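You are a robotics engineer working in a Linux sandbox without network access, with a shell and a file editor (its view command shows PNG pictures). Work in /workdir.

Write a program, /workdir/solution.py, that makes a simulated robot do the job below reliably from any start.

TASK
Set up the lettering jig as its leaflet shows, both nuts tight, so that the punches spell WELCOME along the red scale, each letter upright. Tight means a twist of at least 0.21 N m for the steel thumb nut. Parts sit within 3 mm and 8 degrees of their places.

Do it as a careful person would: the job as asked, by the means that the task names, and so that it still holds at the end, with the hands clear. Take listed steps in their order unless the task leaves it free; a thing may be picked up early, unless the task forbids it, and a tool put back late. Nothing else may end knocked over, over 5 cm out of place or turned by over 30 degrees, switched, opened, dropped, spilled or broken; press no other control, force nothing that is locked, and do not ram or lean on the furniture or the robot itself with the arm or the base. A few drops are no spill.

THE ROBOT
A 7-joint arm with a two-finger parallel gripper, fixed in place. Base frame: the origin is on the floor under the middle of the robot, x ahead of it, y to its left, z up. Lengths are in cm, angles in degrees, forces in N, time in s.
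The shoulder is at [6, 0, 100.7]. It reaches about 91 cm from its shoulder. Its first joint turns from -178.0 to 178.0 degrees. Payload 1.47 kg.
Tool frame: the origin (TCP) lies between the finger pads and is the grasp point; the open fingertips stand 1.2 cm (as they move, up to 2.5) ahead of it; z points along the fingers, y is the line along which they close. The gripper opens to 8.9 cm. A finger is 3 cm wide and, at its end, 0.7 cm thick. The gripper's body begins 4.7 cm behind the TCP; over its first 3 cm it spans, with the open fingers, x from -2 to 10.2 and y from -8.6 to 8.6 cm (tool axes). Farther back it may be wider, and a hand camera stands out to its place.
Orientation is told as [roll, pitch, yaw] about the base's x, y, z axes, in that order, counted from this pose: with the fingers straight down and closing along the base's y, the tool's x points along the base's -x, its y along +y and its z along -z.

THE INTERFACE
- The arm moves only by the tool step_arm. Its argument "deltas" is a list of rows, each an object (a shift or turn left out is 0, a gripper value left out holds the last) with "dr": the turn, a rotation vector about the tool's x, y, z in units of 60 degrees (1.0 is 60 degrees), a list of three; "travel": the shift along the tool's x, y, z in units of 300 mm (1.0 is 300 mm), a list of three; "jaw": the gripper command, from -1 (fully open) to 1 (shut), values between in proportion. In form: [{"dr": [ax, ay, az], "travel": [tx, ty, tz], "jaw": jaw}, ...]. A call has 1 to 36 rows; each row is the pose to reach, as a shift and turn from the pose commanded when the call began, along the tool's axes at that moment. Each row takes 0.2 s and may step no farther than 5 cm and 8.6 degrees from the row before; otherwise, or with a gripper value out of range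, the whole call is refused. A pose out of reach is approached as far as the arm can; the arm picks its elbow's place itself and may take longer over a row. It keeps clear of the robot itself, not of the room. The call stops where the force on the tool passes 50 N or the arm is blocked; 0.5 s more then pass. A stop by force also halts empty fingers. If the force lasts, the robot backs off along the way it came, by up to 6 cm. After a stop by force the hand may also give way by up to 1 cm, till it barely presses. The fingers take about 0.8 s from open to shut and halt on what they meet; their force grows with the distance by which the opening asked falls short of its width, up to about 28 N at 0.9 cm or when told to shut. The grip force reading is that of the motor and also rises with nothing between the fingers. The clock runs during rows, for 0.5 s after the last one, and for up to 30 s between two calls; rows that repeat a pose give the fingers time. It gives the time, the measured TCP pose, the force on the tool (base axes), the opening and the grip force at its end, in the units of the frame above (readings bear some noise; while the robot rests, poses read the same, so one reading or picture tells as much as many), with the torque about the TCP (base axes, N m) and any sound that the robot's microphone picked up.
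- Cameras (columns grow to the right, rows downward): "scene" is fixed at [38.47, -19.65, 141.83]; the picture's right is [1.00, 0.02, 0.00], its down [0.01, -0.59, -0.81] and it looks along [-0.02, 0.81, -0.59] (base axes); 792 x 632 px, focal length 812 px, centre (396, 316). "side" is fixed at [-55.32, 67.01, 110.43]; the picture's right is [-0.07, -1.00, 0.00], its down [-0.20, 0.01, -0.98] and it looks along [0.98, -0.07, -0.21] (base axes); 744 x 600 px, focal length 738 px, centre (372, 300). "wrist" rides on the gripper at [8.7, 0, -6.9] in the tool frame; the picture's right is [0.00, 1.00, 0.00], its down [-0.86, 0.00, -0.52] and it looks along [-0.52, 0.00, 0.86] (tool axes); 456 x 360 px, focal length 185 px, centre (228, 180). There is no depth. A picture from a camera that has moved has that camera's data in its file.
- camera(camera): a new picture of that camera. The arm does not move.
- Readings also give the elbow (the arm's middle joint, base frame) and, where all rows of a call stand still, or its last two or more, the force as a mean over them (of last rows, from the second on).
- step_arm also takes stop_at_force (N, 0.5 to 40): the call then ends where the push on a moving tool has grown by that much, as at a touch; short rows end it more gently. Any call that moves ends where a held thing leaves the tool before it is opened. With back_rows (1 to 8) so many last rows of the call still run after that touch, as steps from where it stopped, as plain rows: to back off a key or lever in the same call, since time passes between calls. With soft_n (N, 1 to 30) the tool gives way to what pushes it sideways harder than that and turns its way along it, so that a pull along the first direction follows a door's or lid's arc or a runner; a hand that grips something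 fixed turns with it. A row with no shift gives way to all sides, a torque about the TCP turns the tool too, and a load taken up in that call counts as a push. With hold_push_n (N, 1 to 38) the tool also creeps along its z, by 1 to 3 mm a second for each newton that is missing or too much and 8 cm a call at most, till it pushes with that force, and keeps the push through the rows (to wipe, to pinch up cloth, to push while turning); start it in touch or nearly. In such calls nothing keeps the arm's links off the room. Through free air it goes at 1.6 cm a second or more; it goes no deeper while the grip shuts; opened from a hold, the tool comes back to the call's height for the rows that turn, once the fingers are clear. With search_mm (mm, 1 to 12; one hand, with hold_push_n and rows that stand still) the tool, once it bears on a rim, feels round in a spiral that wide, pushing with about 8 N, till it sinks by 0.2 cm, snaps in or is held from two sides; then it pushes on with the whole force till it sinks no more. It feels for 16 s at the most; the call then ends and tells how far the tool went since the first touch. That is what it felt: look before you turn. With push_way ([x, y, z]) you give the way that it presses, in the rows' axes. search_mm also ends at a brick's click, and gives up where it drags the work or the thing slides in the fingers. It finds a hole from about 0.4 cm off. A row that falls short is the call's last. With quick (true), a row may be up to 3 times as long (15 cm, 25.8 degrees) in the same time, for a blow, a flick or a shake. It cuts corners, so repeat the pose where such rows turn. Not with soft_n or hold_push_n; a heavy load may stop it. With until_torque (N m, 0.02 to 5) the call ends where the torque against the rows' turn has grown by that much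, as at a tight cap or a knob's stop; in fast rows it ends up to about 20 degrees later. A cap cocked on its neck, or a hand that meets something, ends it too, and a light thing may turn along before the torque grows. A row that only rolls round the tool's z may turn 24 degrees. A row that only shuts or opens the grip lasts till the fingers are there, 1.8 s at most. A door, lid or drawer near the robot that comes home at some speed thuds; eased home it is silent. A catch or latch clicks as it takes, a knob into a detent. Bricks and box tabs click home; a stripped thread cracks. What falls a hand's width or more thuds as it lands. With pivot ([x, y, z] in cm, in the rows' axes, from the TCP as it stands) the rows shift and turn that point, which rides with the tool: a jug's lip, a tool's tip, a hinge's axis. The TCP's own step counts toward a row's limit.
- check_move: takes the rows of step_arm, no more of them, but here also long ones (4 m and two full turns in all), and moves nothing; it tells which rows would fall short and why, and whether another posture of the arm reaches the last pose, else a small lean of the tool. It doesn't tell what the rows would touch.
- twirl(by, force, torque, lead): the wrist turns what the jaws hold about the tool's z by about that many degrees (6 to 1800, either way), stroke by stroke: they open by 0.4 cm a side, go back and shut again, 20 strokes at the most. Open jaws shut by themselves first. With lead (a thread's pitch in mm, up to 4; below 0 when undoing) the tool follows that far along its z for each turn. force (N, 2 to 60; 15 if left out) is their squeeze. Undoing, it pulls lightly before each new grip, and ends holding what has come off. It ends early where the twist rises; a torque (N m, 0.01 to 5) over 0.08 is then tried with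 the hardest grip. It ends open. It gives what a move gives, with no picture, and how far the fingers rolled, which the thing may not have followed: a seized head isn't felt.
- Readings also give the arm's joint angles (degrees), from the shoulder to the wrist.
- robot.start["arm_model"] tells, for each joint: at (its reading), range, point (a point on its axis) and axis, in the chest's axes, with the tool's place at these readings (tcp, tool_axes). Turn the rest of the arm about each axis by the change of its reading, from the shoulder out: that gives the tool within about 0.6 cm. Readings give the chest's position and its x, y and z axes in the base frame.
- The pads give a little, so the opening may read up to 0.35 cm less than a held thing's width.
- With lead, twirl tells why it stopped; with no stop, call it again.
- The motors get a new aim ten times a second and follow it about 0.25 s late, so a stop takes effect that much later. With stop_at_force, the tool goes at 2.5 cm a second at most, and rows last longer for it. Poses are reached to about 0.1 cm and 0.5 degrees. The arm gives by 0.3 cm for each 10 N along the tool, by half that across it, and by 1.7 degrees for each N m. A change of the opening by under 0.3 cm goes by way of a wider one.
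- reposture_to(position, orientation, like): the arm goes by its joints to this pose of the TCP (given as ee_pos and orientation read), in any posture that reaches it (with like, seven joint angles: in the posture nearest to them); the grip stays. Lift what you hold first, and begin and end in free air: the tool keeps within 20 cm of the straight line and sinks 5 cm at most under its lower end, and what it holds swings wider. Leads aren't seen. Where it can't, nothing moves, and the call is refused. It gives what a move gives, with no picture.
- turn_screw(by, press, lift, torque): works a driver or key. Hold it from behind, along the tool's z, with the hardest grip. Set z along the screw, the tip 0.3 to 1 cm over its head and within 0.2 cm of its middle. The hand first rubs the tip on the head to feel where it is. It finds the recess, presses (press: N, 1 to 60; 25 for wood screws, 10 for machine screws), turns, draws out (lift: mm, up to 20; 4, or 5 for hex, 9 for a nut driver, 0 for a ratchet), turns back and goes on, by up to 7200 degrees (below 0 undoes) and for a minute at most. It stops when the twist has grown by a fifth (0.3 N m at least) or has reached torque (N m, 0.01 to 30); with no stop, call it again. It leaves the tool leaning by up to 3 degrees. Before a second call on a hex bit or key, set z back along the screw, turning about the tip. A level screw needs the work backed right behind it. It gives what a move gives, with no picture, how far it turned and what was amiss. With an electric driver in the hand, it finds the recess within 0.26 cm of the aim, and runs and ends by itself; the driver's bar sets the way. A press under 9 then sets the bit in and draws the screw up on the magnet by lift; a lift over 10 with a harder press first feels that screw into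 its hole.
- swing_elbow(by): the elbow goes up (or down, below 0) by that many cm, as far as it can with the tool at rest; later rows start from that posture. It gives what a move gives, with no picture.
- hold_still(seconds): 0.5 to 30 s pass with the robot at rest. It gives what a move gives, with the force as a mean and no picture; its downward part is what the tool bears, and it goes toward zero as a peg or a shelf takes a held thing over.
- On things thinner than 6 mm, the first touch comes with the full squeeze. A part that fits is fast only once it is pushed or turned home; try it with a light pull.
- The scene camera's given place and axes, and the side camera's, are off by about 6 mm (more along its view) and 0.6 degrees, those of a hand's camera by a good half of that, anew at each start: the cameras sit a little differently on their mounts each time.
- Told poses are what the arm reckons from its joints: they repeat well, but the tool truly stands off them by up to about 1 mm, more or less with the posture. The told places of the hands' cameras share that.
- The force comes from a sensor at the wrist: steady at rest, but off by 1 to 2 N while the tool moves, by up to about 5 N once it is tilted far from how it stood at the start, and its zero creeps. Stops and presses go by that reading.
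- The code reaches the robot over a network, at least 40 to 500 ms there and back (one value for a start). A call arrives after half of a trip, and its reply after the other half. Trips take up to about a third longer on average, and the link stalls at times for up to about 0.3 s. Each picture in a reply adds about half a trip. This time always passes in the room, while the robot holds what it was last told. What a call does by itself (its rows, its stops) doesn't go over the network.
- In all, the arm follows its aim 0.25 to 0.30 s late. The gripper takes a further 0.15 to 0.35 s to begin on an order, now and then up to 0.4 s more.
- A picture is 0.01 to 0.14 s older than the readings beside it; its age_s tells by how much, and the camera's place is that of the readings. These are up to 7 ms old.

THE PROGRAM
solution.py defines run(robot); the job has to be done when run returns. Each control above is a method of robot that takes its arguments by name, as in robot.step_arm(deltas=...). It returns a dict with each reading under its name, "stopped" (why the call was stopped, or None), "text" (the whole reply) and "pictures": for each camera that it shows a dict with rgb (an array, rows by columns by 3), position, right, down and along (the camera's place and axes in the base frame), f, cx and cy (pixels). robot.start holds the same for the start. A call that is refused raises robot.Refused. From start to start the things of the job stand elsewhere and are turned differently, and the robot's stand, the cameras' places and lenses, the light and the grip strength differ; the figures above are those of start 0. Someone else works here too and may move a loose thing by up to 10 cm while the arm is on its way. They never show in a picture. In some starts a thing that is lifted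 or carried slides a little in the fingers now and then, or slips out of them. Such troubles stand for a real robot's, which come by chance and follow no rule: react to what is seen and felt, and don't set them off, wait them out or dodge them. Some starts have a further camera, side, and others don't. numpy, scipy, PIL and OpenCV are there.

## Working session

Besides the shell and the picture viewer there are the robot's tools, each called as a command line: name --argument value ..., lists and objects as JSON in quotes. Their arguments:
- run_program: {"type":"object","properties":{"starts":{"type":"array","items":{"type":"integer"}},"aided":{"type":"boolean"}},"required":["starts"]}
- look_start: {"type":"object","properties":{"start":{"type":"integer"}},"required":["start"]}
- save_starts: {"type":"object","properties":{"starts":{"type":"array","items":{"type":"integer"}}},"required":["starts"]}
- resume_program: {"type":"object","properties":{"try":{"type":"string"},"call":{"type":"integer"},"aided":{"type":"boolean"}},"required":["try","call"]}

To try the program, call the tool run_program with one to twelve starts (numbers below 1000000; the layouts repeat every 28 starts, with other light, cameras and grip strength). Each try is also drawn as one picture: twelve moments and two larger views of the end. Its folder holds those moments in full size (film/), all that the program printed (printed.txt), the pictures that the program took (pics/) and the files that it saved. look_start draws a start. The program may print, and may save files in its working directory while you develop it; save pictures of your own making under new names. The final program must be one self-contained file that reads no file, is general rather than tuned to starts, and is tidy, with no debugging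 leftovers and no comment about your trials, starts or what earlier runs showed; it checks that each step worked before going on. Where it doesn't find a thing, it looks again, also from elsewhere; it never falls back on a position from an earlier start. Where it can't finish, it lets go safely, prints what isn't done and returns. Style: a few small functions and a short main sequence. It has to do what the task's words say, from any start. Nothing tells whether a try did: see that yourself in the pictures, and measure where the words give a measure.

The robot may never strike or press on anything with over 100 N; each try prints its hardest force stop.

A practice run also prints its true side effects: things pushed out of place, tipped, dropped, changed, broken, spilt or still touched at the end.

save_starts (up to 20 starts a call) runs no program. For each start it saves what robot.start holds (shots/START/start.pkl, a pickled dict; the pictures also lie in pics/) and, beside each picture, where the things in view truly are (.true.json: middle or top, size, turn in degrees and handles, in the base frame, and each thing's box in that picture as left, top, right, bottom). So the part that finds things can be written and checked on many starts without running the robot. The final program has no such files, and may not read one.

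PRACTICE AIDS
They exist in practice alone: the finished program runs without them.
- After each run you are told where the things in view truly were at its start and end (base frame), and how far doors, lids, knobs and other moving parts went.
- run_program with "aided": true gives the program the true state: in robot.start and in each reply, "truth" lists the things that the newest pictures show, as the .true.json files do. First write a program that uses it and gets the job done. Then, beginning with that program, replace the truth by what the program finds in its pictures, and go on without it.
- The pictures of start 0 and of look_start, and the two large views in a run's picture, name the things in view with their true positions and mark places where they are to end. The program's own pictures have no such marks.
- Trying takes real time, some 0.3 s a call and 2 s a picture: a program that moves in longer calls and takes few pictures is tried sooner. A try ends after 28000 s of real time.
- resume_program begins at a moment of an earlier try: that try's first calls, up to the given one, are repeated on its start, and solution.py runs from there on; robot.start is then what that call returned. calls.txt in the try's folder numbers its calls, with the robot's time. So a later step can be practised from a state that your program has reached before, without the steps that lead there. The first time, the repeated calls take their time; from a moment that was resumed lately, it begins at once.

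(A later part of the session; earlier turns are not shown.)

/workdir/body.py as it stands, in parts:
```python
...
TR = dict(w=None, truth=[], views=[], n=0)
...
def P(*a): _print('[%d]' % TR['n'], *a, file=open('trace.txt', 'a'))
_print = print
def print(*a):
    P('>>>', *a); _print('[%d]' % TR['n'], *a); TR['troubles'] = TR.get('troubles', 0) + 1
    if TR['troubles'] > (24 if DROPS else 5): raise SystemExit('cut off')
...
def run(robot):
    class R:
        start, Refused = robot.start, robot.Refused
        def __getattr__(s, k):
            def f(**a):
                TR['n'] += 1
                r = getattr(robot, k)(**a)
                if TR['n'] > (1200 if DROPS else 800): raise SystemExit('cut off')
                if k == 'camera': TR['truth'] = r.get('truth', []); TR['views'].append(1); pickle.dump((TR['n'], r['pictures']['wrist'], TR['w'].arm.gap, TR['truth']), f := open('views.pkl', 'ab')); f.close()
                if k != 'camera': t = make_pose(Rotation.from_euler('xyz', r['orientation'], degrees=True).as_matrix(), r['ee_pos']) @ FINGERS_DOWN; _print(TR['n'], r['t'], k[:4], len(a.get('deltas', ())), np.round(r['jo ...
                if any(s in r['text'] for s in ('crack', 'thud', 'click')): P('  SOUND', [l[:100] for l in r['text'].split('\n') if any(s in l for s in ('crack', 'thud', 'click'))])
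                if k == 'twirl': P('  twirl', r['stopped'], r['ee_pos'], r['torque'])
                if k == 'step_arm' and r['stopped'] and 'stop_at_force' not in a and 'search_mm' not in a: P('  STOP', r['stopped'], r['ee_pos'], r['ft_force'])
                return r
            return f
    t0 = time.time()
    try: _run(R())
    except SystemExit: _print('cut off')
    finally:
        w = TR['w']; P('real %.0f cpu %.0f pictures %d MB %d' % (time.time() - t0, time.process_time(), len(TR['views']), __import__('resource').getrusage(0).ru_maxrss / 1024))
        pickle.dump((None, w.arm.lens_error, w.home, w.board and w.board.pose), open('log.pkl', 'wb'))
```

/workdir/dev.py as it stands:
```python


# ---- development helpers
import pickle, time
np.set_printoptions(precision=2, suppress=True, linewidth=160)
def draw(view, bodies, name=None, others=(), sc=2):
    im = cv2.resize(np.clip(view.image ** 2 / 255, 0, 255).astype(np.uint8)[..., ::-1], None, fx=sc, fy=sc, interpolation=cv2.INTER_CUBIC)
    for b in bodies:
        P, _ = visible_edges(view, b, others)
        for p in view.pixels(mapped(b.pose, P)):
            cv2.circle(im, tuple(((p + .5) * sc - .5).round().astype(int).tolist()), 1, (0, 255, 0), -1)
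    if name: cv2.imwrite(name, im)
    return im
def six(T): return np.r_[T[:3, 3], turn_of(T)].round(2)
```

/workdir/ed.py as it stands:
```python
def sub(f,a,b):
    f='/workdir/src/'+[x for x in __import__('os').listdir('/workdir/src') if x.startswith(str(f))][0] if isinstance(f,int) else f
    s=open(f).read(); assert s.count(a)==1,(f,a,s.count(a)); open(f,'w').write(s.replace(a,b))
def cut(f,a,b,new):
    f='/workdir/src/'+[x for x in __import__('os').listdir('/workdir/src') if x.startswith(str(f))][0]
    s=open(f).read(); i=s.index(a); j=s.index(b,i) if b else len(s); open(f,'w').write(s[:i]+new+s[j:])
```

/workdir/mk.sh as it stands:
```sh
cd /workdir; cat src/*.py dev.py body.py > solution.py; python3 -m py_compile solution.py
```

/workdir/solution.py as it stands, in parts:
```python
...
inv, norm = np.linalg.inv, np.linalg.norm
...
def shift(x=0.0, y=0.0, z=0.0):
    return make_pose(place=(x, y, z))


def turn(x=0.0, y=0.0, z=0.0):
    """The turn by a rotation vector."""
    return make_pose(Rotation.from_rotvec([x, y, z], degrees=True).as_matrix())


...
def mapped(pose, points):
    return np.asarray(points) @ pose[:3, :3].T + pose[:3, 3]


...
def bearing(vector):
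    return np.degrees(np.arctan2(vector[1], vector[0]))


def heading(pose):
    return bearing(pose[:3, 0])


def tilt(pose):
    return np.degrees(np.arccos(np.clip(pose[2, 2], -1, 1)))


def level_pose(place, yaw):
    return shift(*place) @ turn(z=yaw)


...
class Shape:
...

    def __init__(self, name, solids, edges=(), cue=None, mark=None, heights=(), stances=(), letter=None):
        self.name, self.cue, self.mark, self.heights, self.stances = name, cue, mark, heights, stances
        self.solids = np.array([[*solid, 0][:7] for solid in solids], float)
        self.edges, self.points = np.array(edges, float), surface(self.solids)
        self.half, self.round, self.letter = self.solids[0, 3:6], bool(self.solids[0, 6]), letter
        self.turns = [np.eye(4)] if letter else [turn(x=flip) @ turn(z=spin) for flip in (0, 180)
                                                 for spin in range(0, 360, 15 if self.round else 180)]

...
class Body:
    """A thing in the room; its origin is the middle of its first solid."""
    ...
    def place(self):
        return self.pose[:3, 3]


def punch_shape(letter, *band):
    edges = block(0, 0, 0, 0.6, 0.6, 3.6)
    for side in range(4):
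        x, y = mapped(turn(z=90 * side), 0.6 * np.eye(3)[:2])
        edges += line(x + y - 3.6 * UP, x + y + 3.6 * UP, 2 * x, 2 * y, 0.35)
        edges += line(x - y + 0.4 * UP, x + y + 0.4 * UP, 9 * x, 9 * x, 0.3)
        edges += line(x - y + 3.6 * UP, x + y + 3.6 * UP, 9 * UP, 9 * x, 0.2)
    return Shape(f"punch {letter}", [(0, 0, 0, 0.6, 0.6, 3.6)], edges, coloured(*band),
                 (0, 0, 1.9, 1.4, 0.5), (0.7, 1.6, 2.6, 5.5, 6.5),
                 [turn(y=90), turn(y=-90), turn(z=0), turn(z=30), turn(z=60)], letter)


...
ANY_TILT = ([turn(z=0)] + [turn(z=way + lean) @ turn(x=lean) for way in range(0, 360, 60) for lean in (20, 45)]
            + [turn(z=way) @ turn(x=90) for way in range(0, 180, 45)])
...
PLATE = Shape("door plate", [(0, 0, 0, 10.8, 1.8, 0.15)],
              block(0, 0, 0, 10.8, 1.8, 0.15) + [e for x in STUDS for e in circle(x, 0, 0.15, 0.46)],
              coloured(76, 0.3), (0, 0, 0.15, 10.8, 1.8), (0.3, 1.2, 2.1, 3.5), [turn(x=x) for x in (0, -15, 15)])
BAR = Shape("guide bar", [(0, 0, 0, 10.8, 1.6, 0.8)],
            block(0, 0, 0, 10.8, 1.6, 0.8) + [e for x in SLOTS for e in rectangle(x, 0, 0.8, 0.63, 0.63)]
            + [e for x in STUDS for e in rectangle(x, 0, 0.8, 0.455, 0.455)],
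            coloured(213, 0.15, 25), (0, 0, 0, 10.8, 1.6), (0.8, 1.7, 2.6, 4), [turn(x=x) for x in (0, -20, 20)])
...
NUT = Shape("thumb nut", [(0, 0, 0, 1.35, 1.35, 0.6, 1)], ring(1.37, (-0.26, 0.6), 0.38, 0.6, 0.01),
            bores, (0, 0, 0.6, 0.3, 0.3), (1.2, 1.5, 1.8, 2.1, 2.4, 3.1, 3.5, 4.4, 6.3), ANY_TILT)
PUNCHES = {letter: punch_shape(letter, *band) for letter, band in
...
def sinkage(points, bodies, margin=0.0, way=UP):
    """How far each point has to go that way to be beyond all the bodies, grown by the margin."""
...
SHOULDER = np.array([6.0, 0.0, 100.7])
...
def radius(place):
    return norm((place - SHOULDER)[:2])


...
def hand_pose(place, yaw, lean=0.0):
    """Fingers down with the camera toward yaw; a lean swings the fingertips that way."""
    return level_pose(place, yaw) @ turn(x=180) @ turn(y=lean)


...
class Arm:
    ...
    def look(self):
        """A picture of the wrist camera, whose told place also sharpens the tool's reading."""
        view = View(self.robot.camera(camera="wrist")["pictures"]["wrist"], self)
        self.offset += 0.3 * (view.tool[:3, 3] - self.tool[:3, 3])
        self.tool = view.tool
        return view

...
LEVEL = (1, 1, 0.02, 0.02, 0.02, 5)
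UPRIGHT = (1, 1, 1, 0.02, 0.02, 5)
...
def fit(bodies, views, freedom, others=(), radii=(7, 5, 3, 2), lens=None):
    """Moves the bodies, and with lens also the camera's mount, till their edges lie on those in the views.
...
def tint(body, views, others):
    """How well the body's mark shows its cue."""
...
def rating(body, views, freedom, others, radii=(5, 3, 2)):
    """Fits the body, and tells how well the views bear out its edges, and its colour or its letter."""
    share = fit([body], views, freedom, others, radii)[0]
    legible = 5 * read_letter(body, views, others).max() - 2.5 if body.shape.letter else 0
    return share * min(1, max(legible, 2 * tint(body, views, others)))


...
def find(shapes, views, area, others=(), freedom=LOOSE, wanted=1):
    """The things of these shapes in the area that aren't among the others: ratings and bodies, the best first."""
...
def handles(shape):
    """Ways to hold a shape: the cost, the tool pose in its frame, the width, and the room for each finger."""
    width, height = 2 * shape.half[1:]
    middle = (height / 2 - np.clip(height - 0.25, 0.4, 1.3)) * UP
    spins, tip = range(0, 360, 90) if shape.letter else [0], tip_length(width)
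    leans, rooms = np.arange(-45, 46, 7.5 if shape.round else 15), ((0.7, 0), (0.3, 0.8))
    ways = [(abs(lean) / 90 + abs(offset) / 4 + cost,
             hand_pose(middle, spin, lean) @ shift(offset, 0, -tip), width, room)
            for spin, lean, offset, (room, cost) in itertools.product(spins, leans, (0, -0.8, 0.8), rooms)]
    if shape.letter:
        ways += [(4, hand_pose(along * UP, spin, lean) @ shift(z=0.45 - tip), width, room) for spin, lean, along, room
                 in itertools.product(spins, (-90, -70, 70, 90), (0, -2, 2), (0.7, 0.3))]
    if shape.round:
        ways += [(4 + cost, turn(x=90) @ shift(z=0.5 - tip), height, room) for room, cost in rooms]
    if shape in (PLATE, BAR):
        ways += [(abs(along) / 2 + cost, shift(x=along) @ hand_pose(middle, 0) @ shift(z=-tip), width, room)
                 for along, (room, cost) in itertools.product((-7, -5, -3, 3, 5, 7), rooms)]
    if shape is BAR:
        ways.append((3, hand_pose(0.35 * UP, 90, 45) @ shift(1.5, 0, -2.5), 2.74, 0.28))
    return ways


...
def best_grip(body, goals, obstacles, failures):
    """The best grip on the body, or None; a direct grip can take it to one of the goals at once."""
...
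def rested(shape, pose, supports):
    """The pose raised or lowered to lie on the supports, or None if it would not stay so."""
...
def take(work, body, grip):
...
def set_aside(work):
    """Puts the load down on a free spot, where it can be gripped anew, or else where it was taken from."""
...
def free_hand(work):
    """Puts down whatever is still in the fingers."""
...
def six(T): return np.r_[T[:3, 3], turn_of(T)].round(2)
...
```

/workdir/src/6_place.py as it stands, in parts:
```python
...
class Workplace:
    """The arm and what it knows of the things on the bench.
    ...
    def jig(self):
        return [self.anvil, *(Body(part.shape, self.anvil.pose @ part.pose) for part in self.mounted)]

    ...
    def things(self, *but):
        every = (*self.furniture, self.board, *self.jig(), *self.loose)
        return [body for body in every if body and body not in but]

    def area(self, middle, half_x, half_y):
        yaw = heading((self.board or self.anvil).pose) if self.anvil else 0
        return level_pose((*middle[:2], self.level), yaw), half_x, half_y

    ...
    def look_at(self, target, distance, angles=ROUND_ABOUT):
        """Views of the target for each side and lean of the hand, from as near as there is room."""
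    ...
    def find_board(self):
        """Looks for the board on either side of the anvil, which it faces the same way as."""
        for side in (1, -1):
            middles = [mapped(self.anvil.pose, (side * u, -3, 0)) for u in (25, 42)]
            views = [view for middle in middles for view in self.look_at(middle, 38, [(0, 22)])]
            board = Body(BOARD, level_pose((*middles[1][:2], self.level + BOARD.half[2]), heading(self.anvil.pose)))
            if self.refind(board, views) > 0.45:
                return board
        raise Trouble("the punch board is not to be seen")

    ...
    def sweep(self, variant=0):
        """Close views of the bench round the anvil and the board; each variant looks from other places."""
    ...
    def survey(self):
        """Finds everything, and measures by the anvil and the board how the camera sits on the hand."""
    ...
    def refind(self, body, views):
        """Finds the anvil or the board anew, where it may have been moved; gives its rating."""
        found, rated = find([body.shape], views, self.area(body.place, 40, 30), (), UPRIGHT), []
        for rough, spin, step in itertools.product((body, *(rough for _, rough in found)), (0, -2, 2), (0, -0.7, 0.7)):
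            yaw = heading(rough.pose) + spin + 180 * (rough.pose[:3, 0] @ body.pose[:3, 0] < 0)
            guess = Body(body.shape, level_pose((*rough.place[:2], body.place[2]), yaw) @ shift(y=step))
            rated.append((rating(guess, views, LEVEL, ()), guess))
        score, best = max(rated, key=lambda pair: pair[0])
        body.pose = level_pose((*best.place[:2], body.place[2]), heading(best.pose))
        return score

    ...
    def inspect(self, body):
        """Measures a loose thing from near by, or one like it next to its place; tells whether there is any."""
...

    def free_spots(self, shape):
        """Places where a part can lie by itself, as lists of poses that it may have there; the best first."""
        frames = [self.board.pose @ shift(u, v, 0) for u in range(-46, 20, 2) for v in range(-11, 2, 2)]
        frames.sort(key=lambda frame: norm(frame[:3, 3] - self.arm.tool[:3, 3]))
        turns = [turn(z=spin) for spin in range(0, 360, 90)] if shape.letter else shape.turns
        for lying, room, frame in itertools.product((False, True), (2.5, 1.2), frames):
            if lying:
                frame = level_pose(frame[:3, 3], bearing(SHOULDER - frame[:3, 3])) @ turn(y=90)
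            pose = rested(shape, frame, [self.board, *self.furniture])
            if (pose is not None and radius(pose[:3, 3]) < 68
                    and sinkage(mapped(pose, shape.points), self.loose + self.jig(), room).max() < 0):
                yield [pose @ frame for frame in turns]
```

```bash
cd /workdir; cp -r src src_033; python3 - <<'E'
from ed import *
sub(6,'''        found, rated = find([body.shape], views, self.area(body.place, 40, 30), (), UPRIGHT), []
        for rough, spin, step in itertools.product((body, *(rough for _, rough in found)), (0, -2, 2), (0, -0.7, 0.7)):
            yaw = heading(rough.pose) + spin + 180 * (rough.pose[:3, 0] @ body.pose[:3, 0] < 0)
            guess = Body(body.shape, level_pose((*rough.place[:2], body.place[2]), yaw) @ shift(y=step))
            rated.append((rating(guess, views, LEVEL, ()), guess))
''','''        found, rated = find([body.shape], views, self.area(body.place, 40, 30), (), UPRIGHT), []
        for rough, spin, step in itertools.product((body, *(rough for _, rough in found)), (0, -2, 2), (0, -0.7, 0.7)):
            yaw = heading(rough.pose) + spin + 180 * (rough.pose[:3, 0] @ body.pose[:3, 0] < 0)
            guess = Body(body.shape, level_pose((*rough.place[:2], body.place[2]), yaw) @ shift(y=step))
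            rated.append((fit([guess], views, LEVEL, (), (5, 3, 2))[0] - 0.04 * (norm(guess.place - body.place) > 0.5), guess))
''')
sub(6,'where it may have been moved; gives its rating.','where it may have been moved; tells how well it fits.')
sub(6,'if self.refind(board, views) > 0.45:','if self.refind(board, views) > 0.42 and tint(board, views, ()) > 0.3:')
sub(1,'''        self.turns = [np.eye(4)] if letter else [turn(x=flip) @ turn(z=spin) for flip in (0, 180)
                                                 for spin in range(0, 360, 15 if self.round else 180)]''',
'''        self.turns = [np.eye(4)] if letter else [turn(x=flip) @ turn(z=spin) for flip in flips
                                                 for spin in range(0, 360, 15 if self.round else 180)]''')
sub(1,'heights=(), stances=(), letter=None):','heights=(), stances=(), letter=None, flips=(0, 180)):')
sub(1,'4.4, 6.3), ANY_TILT)','4.4, 6.3), ANY_TILT, flips=(0,))')
sub(1,'(0.7, 1.6, 2.6, 5.5, 6.5)','(0.7, 1.6, 2.6, 5.5, 6.5, 8, 10.5, 12)')
sub(5,'''    if shape in (PLATE, BAR):
        ways +=''','''    if shape is NUT:
        ways += [(5 + cost, turn(x=180) @ hand_pose(middle, 0, lean) @ shift(offset, 0, -tip), width, room)
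                 for lean, offset, (room, cost) in itertools.product((-45, 45), (0, -0.8, 0.8), rooms)]
    if shape in (PLATE, BAR):
        ways +=''')
cut(6,'    def free_spots(self, shape):',None,'''    def free_spots(self, shape):
        """Places where a part can be put down, as lists of poses that it may have there; the best first.

        It is to stand upright, or else to lie on its side; a nut may also be left leaning so that it falls upright.
        """
        frames = [self.board.pose @ shift(u, v, 0) for u in range(-46, 20, 2) for v in range(-11, 2, 2)]
        frames.sort(key=lambda frame: norm(frame[:3, 3] - self.arm.tool[:3, 3]))
        turns = [turn(z=spin) for spin in range(0, 360, 90)] if shape.letter else shape.turns
        stances = [(0, 0), *itertools.product((60, 90) if shape is NUT else (90,), (0, 50, -50, 100, -100, 140, -140))]
        for (lean, way), room, frame in itertools.product(stances, (2.5, 1.2), frames):
            if lean:
                frame = level_pose(frame[:3, 3], bearing(SHOULDER - frame[:3, 3]) + way) @ turn(y=90)
            pose = rested(shape, frame, [self.board, *self.furniture])
            if (pose is not None and radius(pose[:3, 3]) < 68
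                    and sinkage(mapped(pose, shape.points), self.loose + self.jig(), room).max() < 0):
                yield [pose @ turn(y=lean - tilt(pose)) @ frame for frame in turns]
''')
E
grep -n "rack()\|def take_stock" src/6_place.py | head -3
cat > lab_nut.py <<'E'

DROPS = 0
def lab(robot):
    work = Workplace(robot); work.survey()
    def true_nut(p):
        work.arm.look()
        t = min((t for t in TR['truth'] if 'nut' in t['name']), key=lambda t: norm(p - t['centre'])); return t
    for k in range(2):
        body = [b for b in work.loose if b.shape is NUT][-1]
        if not work.inspect(body): continue
        try:
            # treat it as upside down, so that the chain turns it over; twice
            for rnd in range(2):
                body.pose = body.pose @ turn(x=180) if tilt(body.pose) < 90 else body.pose
                grip = best_grip(body, [], work.things(body), work.failures)
                if not grip: P('no grip'); break
                take(work, body, grip); t0 = time.process_time(); set_aside(work); body = work.loose[0]
                P('LYING?', six(body.pose), 'tilt %.0f' % tilt(body.pose), 'cpu %.0f' % (time.process_time() - t0))
                n0 = TR['n']; work.look_at(body.place, 16); t = true_nut(body.place)
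                if rnd == 0: work.sweep(k)
                P('DATA', n0, TR['n'], t, body.pose.tolist())
                body.pose[:3, 3] = t['centre']
                if not 70 < t['tilt'] < 110: break
                ways = [w for w in handles(NUT) if w[2] < 2]
                global_handles = handles
                globals()['handles'] = lambda s: ways
                grip = best_grip(body, [], work.things(body), work.failures); globals()['handles'] = global_handles
                rating_ = rating; globals()['rating'] = lambda *a: 1
                try: take(work, body, grip)
                finally: globals()['rating'] = rating_
                t0 = time.process_time(); set_aside(work); body = work.loose[0]
                P('TOPPLED?', 'tilt %.0f' % tilt(body.pose), 'cpu %.0f' % (time.process_time() - t0))
                n0 = TR['n']; work.inspect(body); t = true_nut(body.place)
                P('FLAT', n0, TR['n'], t)
        except Trouble as e:
            print('Trouble', e); free_hand(work)
_run = lab
E
sh mk.sh; cat lab_nut.py >> solution.py; python3 -m py_compile solution.py
```

```text
145:        self.loose = self.rack()
171:    def take_stock(self, views):
173:        self.loose = self.rack()
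```

run_program --starts '[87,91,93,106,2,19]' --aided true

```text
start 87: the program crashed; ended at 41 s after 16 calls; force stops 0; side effects: none; picture: runs/035_start87/film.png
truly, at the start (base frame, cm): blank door plate middle [44.6, 34.9, 75.9], turned -45.0 degrees; blue guide bar middle [39.4, 34.2, 75.3], turned -45.0 degrees; black spacer middle [59.1, 33.5, 75.5], turned 101.0 degrees; black spacer middle [58.4, 27.6, 75.5], turned 27.0 degrees; green letter punch middle [50.4, 48.3, 78.4], turned -45.0 degrees; red letter punch middle [53.6, 45.2, 78.4], turned -45.0 degrees; red letter punch middle [56.7, 42.1, 78.4], turned -45.0 degrees; yellow letter punch middle [59.8, 39.0, 78.4], turned -45.0 degrees; purple letter punch middle [62.9, 35.9, 78.4], turned -45.0 degrees; orange letter punch middle [69.2, 29.7, 78.4], turned -45.0 degrees; blue letter punch middle [72.3, 26.6, 78.4], turned -45.0 degrees; steel thumb nut middle [53.8, 38.6, 75.4], turned -46.0 degrees; steel thumb nut middle [60.8, 15.2, 75.4], turned -59.0 degrees
truly, at the end (base frame, cm): blank door plate middle [44.6, 34.9, 75.9], turned -45.0 degrees; blue guide bar middle [39.4, 34.2, 75.3], turned -45.0 degrees; black spacer middle [59.1, 33.5, 75.5], turned 101.0 degrees; black spacer middle [58.4, 27.6, 75.5], turned 27.0 degrees; green letter punch middle [50.4, 48.3, 78.4], turned -45.0 degrees; red letter punch middle [53.6, 45.2, 78.4], turned -45.0 degrees; red letter punch middle [56.7, 42.1, 78.4], turned -45.0 degrees; yellow letter punch middle [59.8, 39.0, 78.4], turned -45.0 degrees; purple letter punch middle [62.9, 35.9, 78.4], turned -45.0 degrees; orange letter punch middle [69.2, 29.7, 78.4], turned -45.0 degrees; blue letter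 punch middle [72.3, 26.6, 78.4], turned -45.0 degrees; steel thumb nut middle [53.8, 38.6, 75.4], turned -46.0 degrees; steel thumb nut middle [60.8, 15.2, 75.4], turned -59.0 degrees; pink letter punch middle [66.1, 32.8, 78.4], turned -45.0 degrees; punch board middle [54.9, 34.0, 75.5], turned -45.0 degrees; white letter punch middle [47.3, 51.3, 78.4], turned -45.0 degrees
Traceback (most recent call last):
ValueError: not enough values to unpack (expected 2, got 0)

During handling of the above exception, another exception occurred:

Traceback (most recent call last):
  File "solution.py", line 1455, in run
    try: _run(R())
         ~~~~^^^^^
  File "solution.py", line 1463, in lab
    work = Workplace(robot); work.survey()
                             ~~~~~~~~~~~^^
  File "solution.py", line 1391, in g
    r = f(*a, **k)
  File "solution.py", line 969, in survey
    self.board = self.find_board()
                 ~~~~~~~~~~~~~~~^^
  File "solution.py", line 944, in find_board
    if self.refind(board, views) > 0.42 and tint(board, views, ()) > 0.3:
       ~~~~~~~~~~~^^^^^^^^^^^^^^
  File "solution.py", line 1392, in g
    if after: after(r, *a, **k)
              ~~~~~^^^^^^^^^^^^
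  File "solution.py", line 1404, in <lambda>
    wrap(Workplace, 'refind', lambda r, w, b, v: P('refind', b.shape.name, six(inv(w.home) @ b.pose), [round(radius(mapped(b.pose, (u, 0, 0))), 1) for u in STUDS], terr(b.shape, b.pose)))
                                                                               ~~~^^^^^^^^
numpy.linalg.LinAlgError: 0-dimensional array given. Array must be at least two-dimensional

start 91: the program crashed; ended at 37 s after 16 calls; force stops 0; side effects: none; picture: runs/035_start91/film.png
truly, at the start (base frame, cm): blank door plate middle [43.6, 41.3, 75.9], turned -45.0 degrees; blue guide bar middle [37.3, 41.5, 75.2], turned 135.0 degrees; black spacer middle [55.2, 32.3, 75.5], turned 124.0 degrees; black spacer middle [59.8, 30.1, 75.5], turned 160.0 degrees; green letter punch middle [49.5, 54.6, 78.4], turned -45.0 degrees; red letter punch middle [52.6, 51.4, 78.4], turned -45.0 degrees; red letter punch middle [55.8, 48.3, 78.4], turned -45.0 degrees; yellow letter punch middle [58.9, 45.2, 78.4], turned -45.0 degrees; purple letter punch middle [62.0, 42.1, 78.4], turned -45.0 degrees; orange letter punch middle [68.2, 35.9, 78.4], turned -45.0 degrees; blue letter punch middle [71.3, 32.7, 78.4], turned -45.0 degrees; steel thumb nut middle [49.7, 25.6, 74.6], turned -158.0 degrees; steel thumb nut middle [67.5, 29.6, 75.4], turned -7.0 degrees
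truly, at the end (base frame, cm): blank door plate middle [43.6, 41.3, 75.9], turned -45.0 degrees; blue guide bar middle [37.3, 41.5, 75.2], turned 135.0 degrees; black spacer middle [55.2, 32.3, 75.5], turned 124.0 degrees; black spacer middle [59.8, 30.1, 75.5], turned 160.0 degrees; green letter punch middle [49.5, 54.6, 78.4], turned -45.0 degrees; red letter punch middle [52.6, 51.4, 78.4], turned -45.0 degrees; red letter punch middle [55.8, 48.3, 78.4], turned -45.0 degrees; yellow letter punch middle [58.9, 45.2, 78.4], turned -45.0 degrees; purple letter punch middle [62.0, 42.1, 78.4], turned -45.0 degrees; orange letter punch middle [68.2, 35.9, 78.4], turned -45.0 degrees; blue letter punch middle [71.3, 32.7, 78.4], turned -45.0 degrees; steel thumb nut middle [49.7, 25.6, 74.6], turned -158.0 degrees; steel thumb nut middle [67.5, 29.6, 75.4], turned -7.0 degrees; pink letter punch middle [65.1, 39.0, 78.4], turned -45.0 degrees; punch board middle [53.9, 40.3, 75.5], turned -45.0 degrees; white letter punch middle [46.4, 57.7, 78.4], turned -45.0 degrees
Traceback (most recent call last):
ValueError: not enough values to unpack (expected 2, got 0)

During handling of the above exception, another exception occurred:

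Traceback (most recent call last):
  File "solution.py", line 1455, in run
    try: _run(R())
         ~~~~^^^^^
  File "solution.py", line 1463, in lab
    work = Workplace(robot); work.survey()
                             ~~~~~~~~~~~^^
  File "solution.py", line 1391, in g
    r = f(*a, **k)
  File "solution.py", line 969, in survey
    self.board = self.find_board()
                 ~~~~~~~~~~~~~~~^^
  File "solution.py", line 944, in find_board
    if self.refind(board, views) > 0.42 and tint(board, views, ()) > 0.3:
       ~~~~~~~~~~~^^^^^^^^^^^^^^
  File "solution.py", line 1392, in g
    if after: after(r, *a, **k)
              ~~~~~^^^^^^^^^^^^
  File "solution.py", line 1404, in <lambda>
    wrap(Workplace, 'refind', lambda r, w, b, v: P('refind', b.shape.name, six(inv(w.home) @ b.pose), [round(radius(mapped(b.pose, (u, 0, 0))), 1) for u in STUDS], terr(b.shape, b.pose)))
                                                                               ~~~^^^^^^^^
numpy.linalg.LinAlgError: 0-dimensional array given. Array must be at least two-dimensional

start 93: the program crashed; ended at 42 s after 16 calls; force stops 0; side effects: none; picture: runs/035_start93/film.png
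truly, at the start (base frame, cm): blank door plate middle [61.4, -6.6, 75.9], turned -93.0 degrees; blue guide bar middle [68.0, -6.9, 76.6], turned -93.0 degrees; black spacer middle [70.2, -32.3, 75.5], turned 35.0 degrees; black spacer middle [62.1, -20.8, 75.5], turned 4.0 degrees; green letter punch middle [75.3, -2.0, 78.4], turned -93.0 degrees; red letter punch middle [75.1, -6.4, 78.4], turned -93.0 degrees; red letter punch middle [74.9, -10.8, 78.4], turned -93.0 degrees; yellow letter punch middle [74.7, -15.2, 78.4], turned -93.0 degrees; purple letter punch middle [74.5, -19.6, 78.4], turned -93.0 degrees; orange letter punch middle [74.1, -28.4, 78.4], turned -93.0 degrees; blue letter punch middle [73.9, -32.8, 78.4], turned -93.0 degrees; steel thumb nut middle [69.4, -26.5, 75.4], turned -48.0 degrees; steel thumb nut middle [60.9, -28.8, 75.4], turned 162.0 degrees; pink letter punch middle [74.3, -24.0, 78.4], turned -93.0 degrees; punch board middle [67.7, -14.9, 75.5], turned -93.0 degrees
truly, at the end (base frame, cm): blank door plate middle [61.4, -6.6, 75.9], turned -93.0 degrees; blue guide bar middle [68.0, -6.9, 76.6], turned -93.0 degrees; black spacer middle [70.2, -32.3, 75.5], turned 35.0 degrees; black spacer middle [62.1, -20.8, 75.5], turned 4.0 degrees; green letter punch middle [75.3, -2.0, 78.4], turned -93.0 degrees; red letter punch middle [75.1, -6.4, 78.4], turned -93.0 degrees; red letter punch middle [74.9, -10.8, 78.4], turned -93.0 degrees; yellow letter punch middle [74.7, -15.2, 78.4], turned -93.0 degrees; purple letter punch middle [74.5, -19.6, 78.4], turned -93.0 degrees; orange letter punch middle [74.1, -28.4, 78.4], turned -93.0 degrees; blue letter punch middle [73.9, -32.8, 78.4], turned -93.0 degrees; steel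 thumb nut middle [69.4, -26.5, 75.4], turned -48.0 degrees; steel thumb nut middle [60.9, -28.8, 75.4], turned 162.0 degrees; pink letter punch middle [74.3, -24.0, 78.4], turned -93.0 degrees; punch board middle [67.7, -14.9, 75.5], turned -93.0 degrees; white letter punch middle [75.5, 2.3, 78.4], turned -93.0 degrees
Traceback (most recent call last):
ValueError: not enough values to unpack (expected 2, got 0)

During handling of the above exception, another exception occurred:

Traceback (most recent call last):
  File "solution.py", line 1455, in run
    try: _run(R())
         ~~~~^^^^^
  File "solution.py", line 1463, in lab
    work = Workplace(robot); work.survey()
                             ~~~~~~~~~~~^^
  File "solution.py", line 1391, in g
    r = f(*a, **k)
  File "solution.py", line 969, in survey
    self.board = self.find_board()
                 ~~~~~~~~~~~~~~~^^
  File "solution.py", line 944, in find_board
    if self.refind(board, views) > 0.42 and tint(board, views, ()) > 0.3:
       ~~~~~~~~~~~^^^^^^^^^^^^^^
  File "solution.py", line 1392, in g
    if after: after(r, *a, **k)
              ~~~~~^^^^^^^^^^^^
  File "solution.py", line 1404, in <lambda>
    wrap(Workplace, 'refind', lambda r, w, b, v: P('refind', b.shape.name, six(inv(w.home) @ b.pose), [round(radius(mapped(b.pose, (u, 0, 0))), 1) for u in STUDS], terr(b.shape, b.pose)))
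                                                                               ~~~^^^^^^^^
numpy.linalg.LinAlgError: 0-dimensional array given. Array must be at least two-dimensional

start 106: the program crashed; ended at 39 s after 16 calls; force stops 0; side effects: none; picture: runs/035_start106/film.png
truly, at the start (base frame, cm): blank door plate middle [36.3, 40.6, 75.9], turned -45.0 degrees; blue guide bar middle [43.7, 47.0, 76.2], turned -45.0 degrees; black spacer middle [49.3, 31.6, 75.5], turned 79.0 degrees; black spacer middle [59.9, 26.7, 75.5], turned -45.0 degrees; green letter punch middle [42.3, 53.9, 78.4], turned -45.0 degrees; red letter punch middle [45.4, 50.8, 78.4], turned -45.0 degrees; red letter punch middle [48.5, 47.7, 78.4], turned -45.0 degrees; yellow letter punch middle [51.6, 44.6, 78.4], turned -45.0 degrees; purple letter punch middle [54.7, 41.5, 78.4], turned -45.0 degrees; orange letter punch middle [60.9, 35.2, 78.4], turned -45.0 degrees; blue letter punch middle [64.1, 32.1, 78.4], turned -45.0 degrees; steel thumb nut middle [47.0, 24.4, 75.0], turned -151.0 degrees; steel thumb nut middle [53.3, 24.9, 75.4], turned 124.0 degrees; punch board middle [46.7, 39.6, 75.5], turned -45.0 degrees; pink letter punch middle [57.8, 38.3, 78.4], turned -45.0 degrees
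truly, at the end (base frame, cm): blank door plate middle [36.3, 40.6, 75.9], turned -45.0 degrees; blue guide bar middle [43.7, 47.0, 76.2], turned -45.0 degrees; black spacer middle [49.3, 31.6, 75.5], turned 79.0 degrees; black spacer middle [59.9, 26.7, 75.5], turned -45.0 degrees; green letter punch middle [42.3, 53.9, 78.4], turned -45.0 degrees; red letter punch middle [45.4, 50.8, 78.4], turned -45.0 degrees; red letter punch middle [48.5, 47.7, 78.4], turned -45.0 degrees; yellow letter punch middle [51.6, 44.6, 78.4], turned -45.0 degrees; purple letter punch middle [54.7, 41.5, 78.4], turned -45.0 degrees; orange letter punch middle [60.9, 35.2, 78.4], turned -45.0 degrees; blue letter punch middle [64.1, 32.1, 78.4], turned -45.0 degrees; steel thumb nut middle [47.0, 24.4, 75.0], turned -151.0 degrees; steel thumb nut middle [53.3, 24.9, 75.4], turned 124.0 degrees; pink letter punch middle [57.8, 38.3, 78.4], turned -45.0 degrees; punch board middle [46.7, 39.6, 75.5], turned -45.0 degrees; white letter punch middle [39.2, 57.0, 78.4], turned -45.0 degrees
Traceback (most recent call last):
ValueError: not enough values to unpack (expected 2, got 0)

During handling of the above exception, another exception occurred:

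Traceback (most recent call last):
  File "solution.py", line 1455, in run
    try: _run(R())
         ~~~~^^^^^
  File "solution.py", line 1463, in lab
    work = Workplace(robot); work.survey()
                             ~~~~~~~~~~~^^
  File "solution.py", line 1391, in g
    r = f(*a, **k)
  File "solution.py", line 969, in survey
    self.board = self.find_board()
                 ~~~~~~~~~~~~~~~^^
  File "solution.py", line 944, in find_board
    if self.refind(board, views) > 0.42 and tint(board, views, ()) > 0.3:
       ~~~~~~~~~~~^^^^^^^^^^^^^^
  File "solution.py", line 1392, in g
    if after: after(r, *a, **k)
              ~~~~~^^^^^^^^^^^^
  File "solution.py", line 1404, in <lambda>
    wrap(Workplace, 'refind', lambda r, w, b, v: P('refind', b.shape.name, six(inv(w.home) @ b.pose), [round(radius(mapped(b.pose, (u, 0, 0))), 1) for u in STUDS], terr(b.shape, b.pose)))
                                                                               ~~~^^^^^^^^
numpy.linalg.LinAlgError: 0-dimensional array given. Array must be at least two-dimensional

start 2: the program crashed; ended at 40 s after 16 calls; force stops 0; side effects: none; picture: runs/035_start2/film.png
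truly, at the start (base frame, cm): blank door plate middle [30.8, 41.7, 75.9], turned -45.0 degrees; blue guide bar middle [39.0, 42.6, 76.6], turned 117.0 degrees; black spacer middle [34.4, 27.8, 74.7], turned -112.0 degrees; black spacer middle [45.1, 26.9, 75.5], turned 30.0 degrees; green letter punch middle [36.6, 55.0, 78.4], turned -45.0 degrees; red letter punch middle [39.8, 51.9, 78.4], turned -45.0 degrees; red letter punch middle [42.9, 48.8, 78.4], turned -45.0 degrees; yellow letter punch middle [46.0, 45.7, 78.4], turned -45.0 degrees; purple letter punch middle [49.1, 42.6, 78.4], turned -45.0 degrees; orange letter punch middle [55.4, 36.4, 78.4], turned -45.0 degrees; blue letter punch middle [58.5, 33.4, 78.4], turned -45.0 degrees; steel thumb nut middle [50.3, 29.7, 75.4], turned -136.0 degrees; steel thumb nut middle [18.6, 44.9, 74.6], turned -153.0 degrees; white letter punch middle [33.5, 58.1, 78.4], turned -45.0 degrees; punch board middle [41.1, 40.7, 75.5], turned -45.0 degrees; pink letter punch middle [52.3, 39.5, 78.4], turned -45.0 degrees
truly, at the end (base frame, cm): blank door plate middle [30.8, 41.7, 75.9], turned -45.0 degrees; blue guide bar middle [39.0, 42.6, 76.6], turned 117.0 degrees; black spacer middle [34.4, 27.8, 74.7], turned -112.0 degrees; black spacer middle [45.1, 26.9, 75.5], turned 30.0 degrees; green letter punch middle [36.6, 55.0, 78.4], turned -45.0 degrees; red letter punch middle [39.8, 51.9, 78.4], turned -45.0 degrees; red letter punch middle [42.9, 48.8, 78.4], turned -45.0 degrees; yellow letter punch middle [46.0, 45.7, 78.4], turned -45.0 degrees; purple letter punch middle [49.1, 42.6, 78.4], turned -45.0 degrees; orange letter punch middle [55.4, 36.4, 78.4], turned -45.0 degrees; blue letter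 punch middle [58.5, 33.4, 78.4], turned -45.0 degrees; steel thumb nut middle [50.3, 29.7, 75.4], turned -136.0 degrees; steel thumb nut middle [18.6, 44.9, 74.6], turned -153.0 degrees; pink letter punch middle [52.3, 39.5, 78.4], turned -45.0 degrees; punch board middle [41.1, 40.7, 75.5], turned -45.0 degrees; white letter punch middle [33.5, 58.1, 78.4], turned -45.0 degrees
Traceback (most recent call last):
ValueError: not enough values to unpack (expected 2, got 0)

During handling of the above exception, another exception occurred:

Traceback (most recent call last):
  File "solution.py", line 1455, in run
    try: _run(R())
         ~~~~^^^^^
  File "solution.py", line 1463, in lab
    work = Workplace(robot); work.survey()
                             ~~~~~~~~~~~^^
  File "solution.py", line 1391, in g
    r = f(*a, **k)
  File "solution.py", line 969, in survey
    self.board = self.find_board()
                 ~~~~~~~~~~~~~~~^^
  File "solution.py", line 944, in find_board
    if self.refind(board, views) > 0.42 and tint(board, views, ()) > 0.3:
       ~~~~~~~~~~~^^^^^^^^^^^^^^
  File "solution.py", line 1392, in g
    if after: after(r, *a, **k)
              ~~~~~^^^^^^^^^^^^
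  File "solution.py", line 1404, in <lambda>
    wrap(Workplace, 'refind', lambda r, w, b, v: P('refind', b.shape.name, six(inv(w.home) @ b.pose), [round(radius(mapped(b.pose, (u, 0, 0))), 1) for u in STUDS], terr(b.shape, b.pose)))
                                                                               ~~~^^^^^^^^
numpy.linalg.LinAlgError: 0-dimensional array given. Array must be at least two-dimensional

start 19: the program crashed; ended at 38 s after 16 calls; force stops 0; side effects: none; picture: runs/035_start19/film.png
truly, at the start (base frame, cm): blank door plate middle [39.9, 44.1, 75.9], turned -45.0 degrees; blue guide bar middle [49.0, 42.1, 76.5], turned 138.0 degrees; black spacer middle [51.1, 58.8, 74.7], turned -99.0 degrees; black spacer middle [42.4, 32.0, 74.7], turned -128.0 degrees; green letter punch middle [45.8, 57.4, 78.4], turned -45.0 degrees; red letter punch middle [48.9, 54.3, 78.4], turned -45.0 degrees; red letter punch middle [52.0, 51.2, 78.4], turned -45.0 degrees; yellow letter punch middle [55.1, 48.1, 78.4], turned -45.0 degrees; purple letter punch middle [58.2, 45.0, 78.4], turned -45.0 degrees; orange letter punch middle [64.5, 38.8, 78.4], turned -45.0 degrees; blue letter punch middle [67.6, 35.7, 78.4], turned -45.0 degrees; steel thumb nut middle [32.9, 43.4, 74.6], turned -29.0 degrees; steel thumb nut middle [38.5, 37.4, 74.6], turned 37.0 degrees
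truly, at the end (base frame, cm): blank door plate middle [39.9, 44.1, 75.9], turned -45.0 degrees; blue guide bar middle [49.0, 42.1, 76.5], turned 138.0 degrees; black spacer middle [51.1, 58.8, 74.7], turned -99.0 degrees; black spacer middle [42.4, 32.0, 74.7], turned -128.0 degrees; green letter punch middle [45.8, 57.4, 78.4], turned -45.0 degrees; red letter punch middle [48.9, 54.3, 78.4], turned -45.0 degrees; red letter punch middle [52.0, 51.2, 78.4], turned -45.0 degrees; yellow letter punch middle [55.1, 48.1, 78.4], turned -45.0 degrees; purple letter punch middle [58.2, 45.0, 78.4], turned -45.0 degrees; orange letter punch middle [64.5, 38.8, 78.4], turned -45.0 degrees; blue letter punch middle [67.6, 35.7, 78.4], turned -45.0 degrees; steel thumb nut middle [32.9, 43.4, 74.6], turned -29.0 degrees; steel thumb nut middle [38.5, 37.4, 74.6], turned 37.0 degrees; pink letter punch middle [61.4, 41.9, 78.4], turned -45.0 degrees; punch board middle [50.2, 43.2, 75.5], turned -45.0 degrees; white letter punch middle [42.7, 60.5, 78.4], turned -45.0 degrees
Traceback (most recent call last):
ValueError: not enough values to unpack (expected 2, got 0)

During handling of the above exception, another exception occurred:

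Traceback (most recent call last):
  File "solution.py", line 1455, in run
    try: _run(R())
         ~~~~^^^^^
  File "solution.py", line 1463, in lab
    work = Workplace(robot); work.survey()
                             ~~~~~~~~~~~^^
  File "solution.py", line 1391, in g
    r = f(*a, **k)
  File "solution.py", line 969, in survey
    self.board = self.find_board()
                 ~~~~~~~~~~~~~~~^^
  File "solution.py", line 944, in find_board
    if self.refind(board, views) > 0.42 and tint(board, views, ()) > 0.3:
       ~~~~~~~~~~~^^^^^^^^^^^^^^
  File "solution.py", line 1392, in g
    if after: after(r, *a, **k)
              ~~~~~^^^^^^^^^^^^
  File "solution.py", line 1404, in <lambda>
    wrap(Workplace, 'refind', lambda r, w, b, v: P('refind', b.shape.name, six(inv(w.home) @ b.pose), [round(radius(mapped(b.pose, (u, 0, 0))), 1) for u in STUDS], terr(b.shape, b.pose)))
                                                                               ~~~^^^^^^^^
numpy.linalg.LinAlgError: 0-dimensional array given. Array must be at least two-dimensional
```

```bash
cd /workdir; python3 - <<'E'
from ed import *
sub('body.py',"six(inv(w.home) @ b.pose), [round","'%.2f' % r, six(inv(b.pose if w.home is None else w.home) @ b.pose), [round")
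sub('body.py',"    except SystemExit: _print('cut off')\n","    except SystemExit: _print('cut off')\n    except Exception: import traceback; P(traceback.format_exc()); _print('CRASH', traceback.format_exc()[-200:])\n")
E
rm -rf runs/035_*; sh mk.sh; cat lab_nut.py >> solution.py; python3 -m py_compile solution.py
```

```text
(no output)
```

run_program --starts '[91,106]' --aided true

```text
start 91: the program ran to its end; ended at 498 s after 207 calls; force stops 0; side effects: none; picture: runs/036_start91/film.png
truly, at the start (base frame, cm): blank door plate middle [43.6, 41.3, 75.9], turned -45.0 degrees; blue guide bar middle [37.3, 41.5, 75.2], turned 135.0 degrees; black spacer middle [55.2, 32.3, 75.5], turned 124.0 degrees; black spacer middle [59.8, 30.1, 75.5], turned 160.0 degrees; green letter punch middle [49.5, 54.6, 78.4], turned -45.0 degrees; red letter punch middle [52.6, 51.4, 78.4], turned -45.0 degrees; red letter punch middle [55.8, 48.3, 78.4], turned -45.0 degrees; yellow letter punch middle [58.9, 45.2, 78.4], turned -45.0 degrees; purple letter punch middle [62.0, 42.1, 78.4], turned -45.0 degrees; orange letter punch middle [68.2, 35.9, 78.4], turned -45.0 degrees; blue letter punch middle [71.3, 32.7, 78.4], turned -45.0 degrees; steel thumb nut middle [49.7, 25.6, 74.6], turned -158.0 degrees; steel thumb nut middle [67.5, 29.6, 75.4], turned -7.0 degrees
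truly, at the end (base frame, cm): blank door plate middle [43.6, 41.3, 75.9], turned -45.0 degrees; blue guide bar middle [37.3, 41.5, 75.2], turned 135.0 degrees; black spacer middle [55.2, 32.3, 75.5], turned 124.0 degrees; black spacer middle [59.8, 30.1, 75.5], turned 160.0 degrees; green letter punch middle [49.5, 54.6, 78.4], turned -45.0 degrees; red letter punch middle [52.6, 51.4, 78.4], turned -45.0 degrees; red letter punch middle [55.8, 48.3, 78.4], turned -45.0 degrees; yellow letter punch middle [58.9, 45.2, 78.4], turned -45.0 degrees; purple letter punch middle [62.0, 42.1, 78.4], turned -45.0 degrees; orange letter punch middle [68.2, 35.9, 78.4], turned -45.0 degrees; blue letter punch middle [71.3, 32.7, 78.4], turned -45.0 degrees; steel thumb nut middle [23.3, 51.8, 74.6], turned -142.0 degrees; steel thumb nut middle [25.3, 49.8, 74.6], turned 91.0 degrees; jig anvil middle [31.8, 67.9, 77.3], turned -45.0 degrees; white letter punch middle [46.4, 57.7, 78.4], turned -45.0 degrees; punch board middle [53.9, 40.3, 75.5], turned -45.0 degrees
[207] Trouble the thumb nut is no longer where it was

start 106: the program ran to its end; ended at 367 s after 150 calls; force stops 0; side effects: none; picture: runs/036_start106/film.png
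truly, at the start (base frame, cm): blank door plate middle [36.3, 40.6, 75.9], turned -45.0 degrees; blue guide bar middle [43.7, 47.0, 76.2], turned -45.0 degrees; black spacer middle [49.3, 31.6, 75.5], turned 79.0 degrees; black spacer middle [59.9, 26.7, 75.5], turned -45.0 degrees; green letter punch middle [42.3, 53.9, 78.4], turned -45.0 degrees; red letter punch middle [45.4, 50.8, 78.4], turned -45.0 degrees; red letter punch middle [48.5, 47.7, 78.4], turned -45.0 degrees; yellow letter punch middle [51.6, 44.6, 78.4], turned -45.0 degrees; purple letter punch middle [54.7, 41.5, 78.4], turned -45.0 degrees; orange letter punch middle [60.9, 35.2, 78.4], turned -45.0 degrees; blue letter punch middle [64.1, 32.1, 78.4], turned -45.0 degrees; steel thumb nut middle [47.0, 24.4, 75.0], turned -151.0 degrees; steel thumb nut middle [53.3, 24.9, 75.4], turned 124.0 degrees; punch board middle [46.7, 39.6, 75.5], turned -45.0 degrees; pink letter punch middle [57.8, 38.3, 78.4], turned -45.0 degrees
truly, at the end (base frame, cm): blank door plate middle [36.3, 40.6, 75.9], turned -45.0 degrees; blue guide bar middle [43.7, 47.0, 76.2], turned -45.0 degrees; black spacer middle [49.3, 31.6, 75.5], turned 79.0 degrees; black spacer middle [59.9, 26.7, 75.5], turned -45.0 degrees; green letter punch middle [42.3, 53.9, 78.4], turned -45.0 degrees; red letter punch middle [45.4, 50.8, 78.4], turned -45.0 degrees; red letter punch middle [48.5, 47.7, 78.4], turned -45.0 degrees; yellow letter punch middle [51.6, 44.6, 78.4], turned -45.0 degrees; purple letter punch middle [54.7, 41.5, 78.4], turned -45.0 degrees; orange letter punch middle [60.9, 35.2, 78.4], turned -45.0 degrees; blue letter punch middle [64.1, 32.1, 78.4], turned -45.0 degrees; steel thumb nut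 middle [24.0, 49.6, 74.6], turned 2.0 degrees; steel thumb nut middle [53.3, 24.9, 75.4], turned 124.0 degrees; pink letter punch middle [57.8, 38.3, 78.4], turned -45.0 degrees; punch board middle [46.7, 39.6, 75.5], turned -45.0 degrees; bag of polishing chalk middle [68.8, 45.2, 74.7]
[150] Trouble the thumb nut is no longer where it was
```

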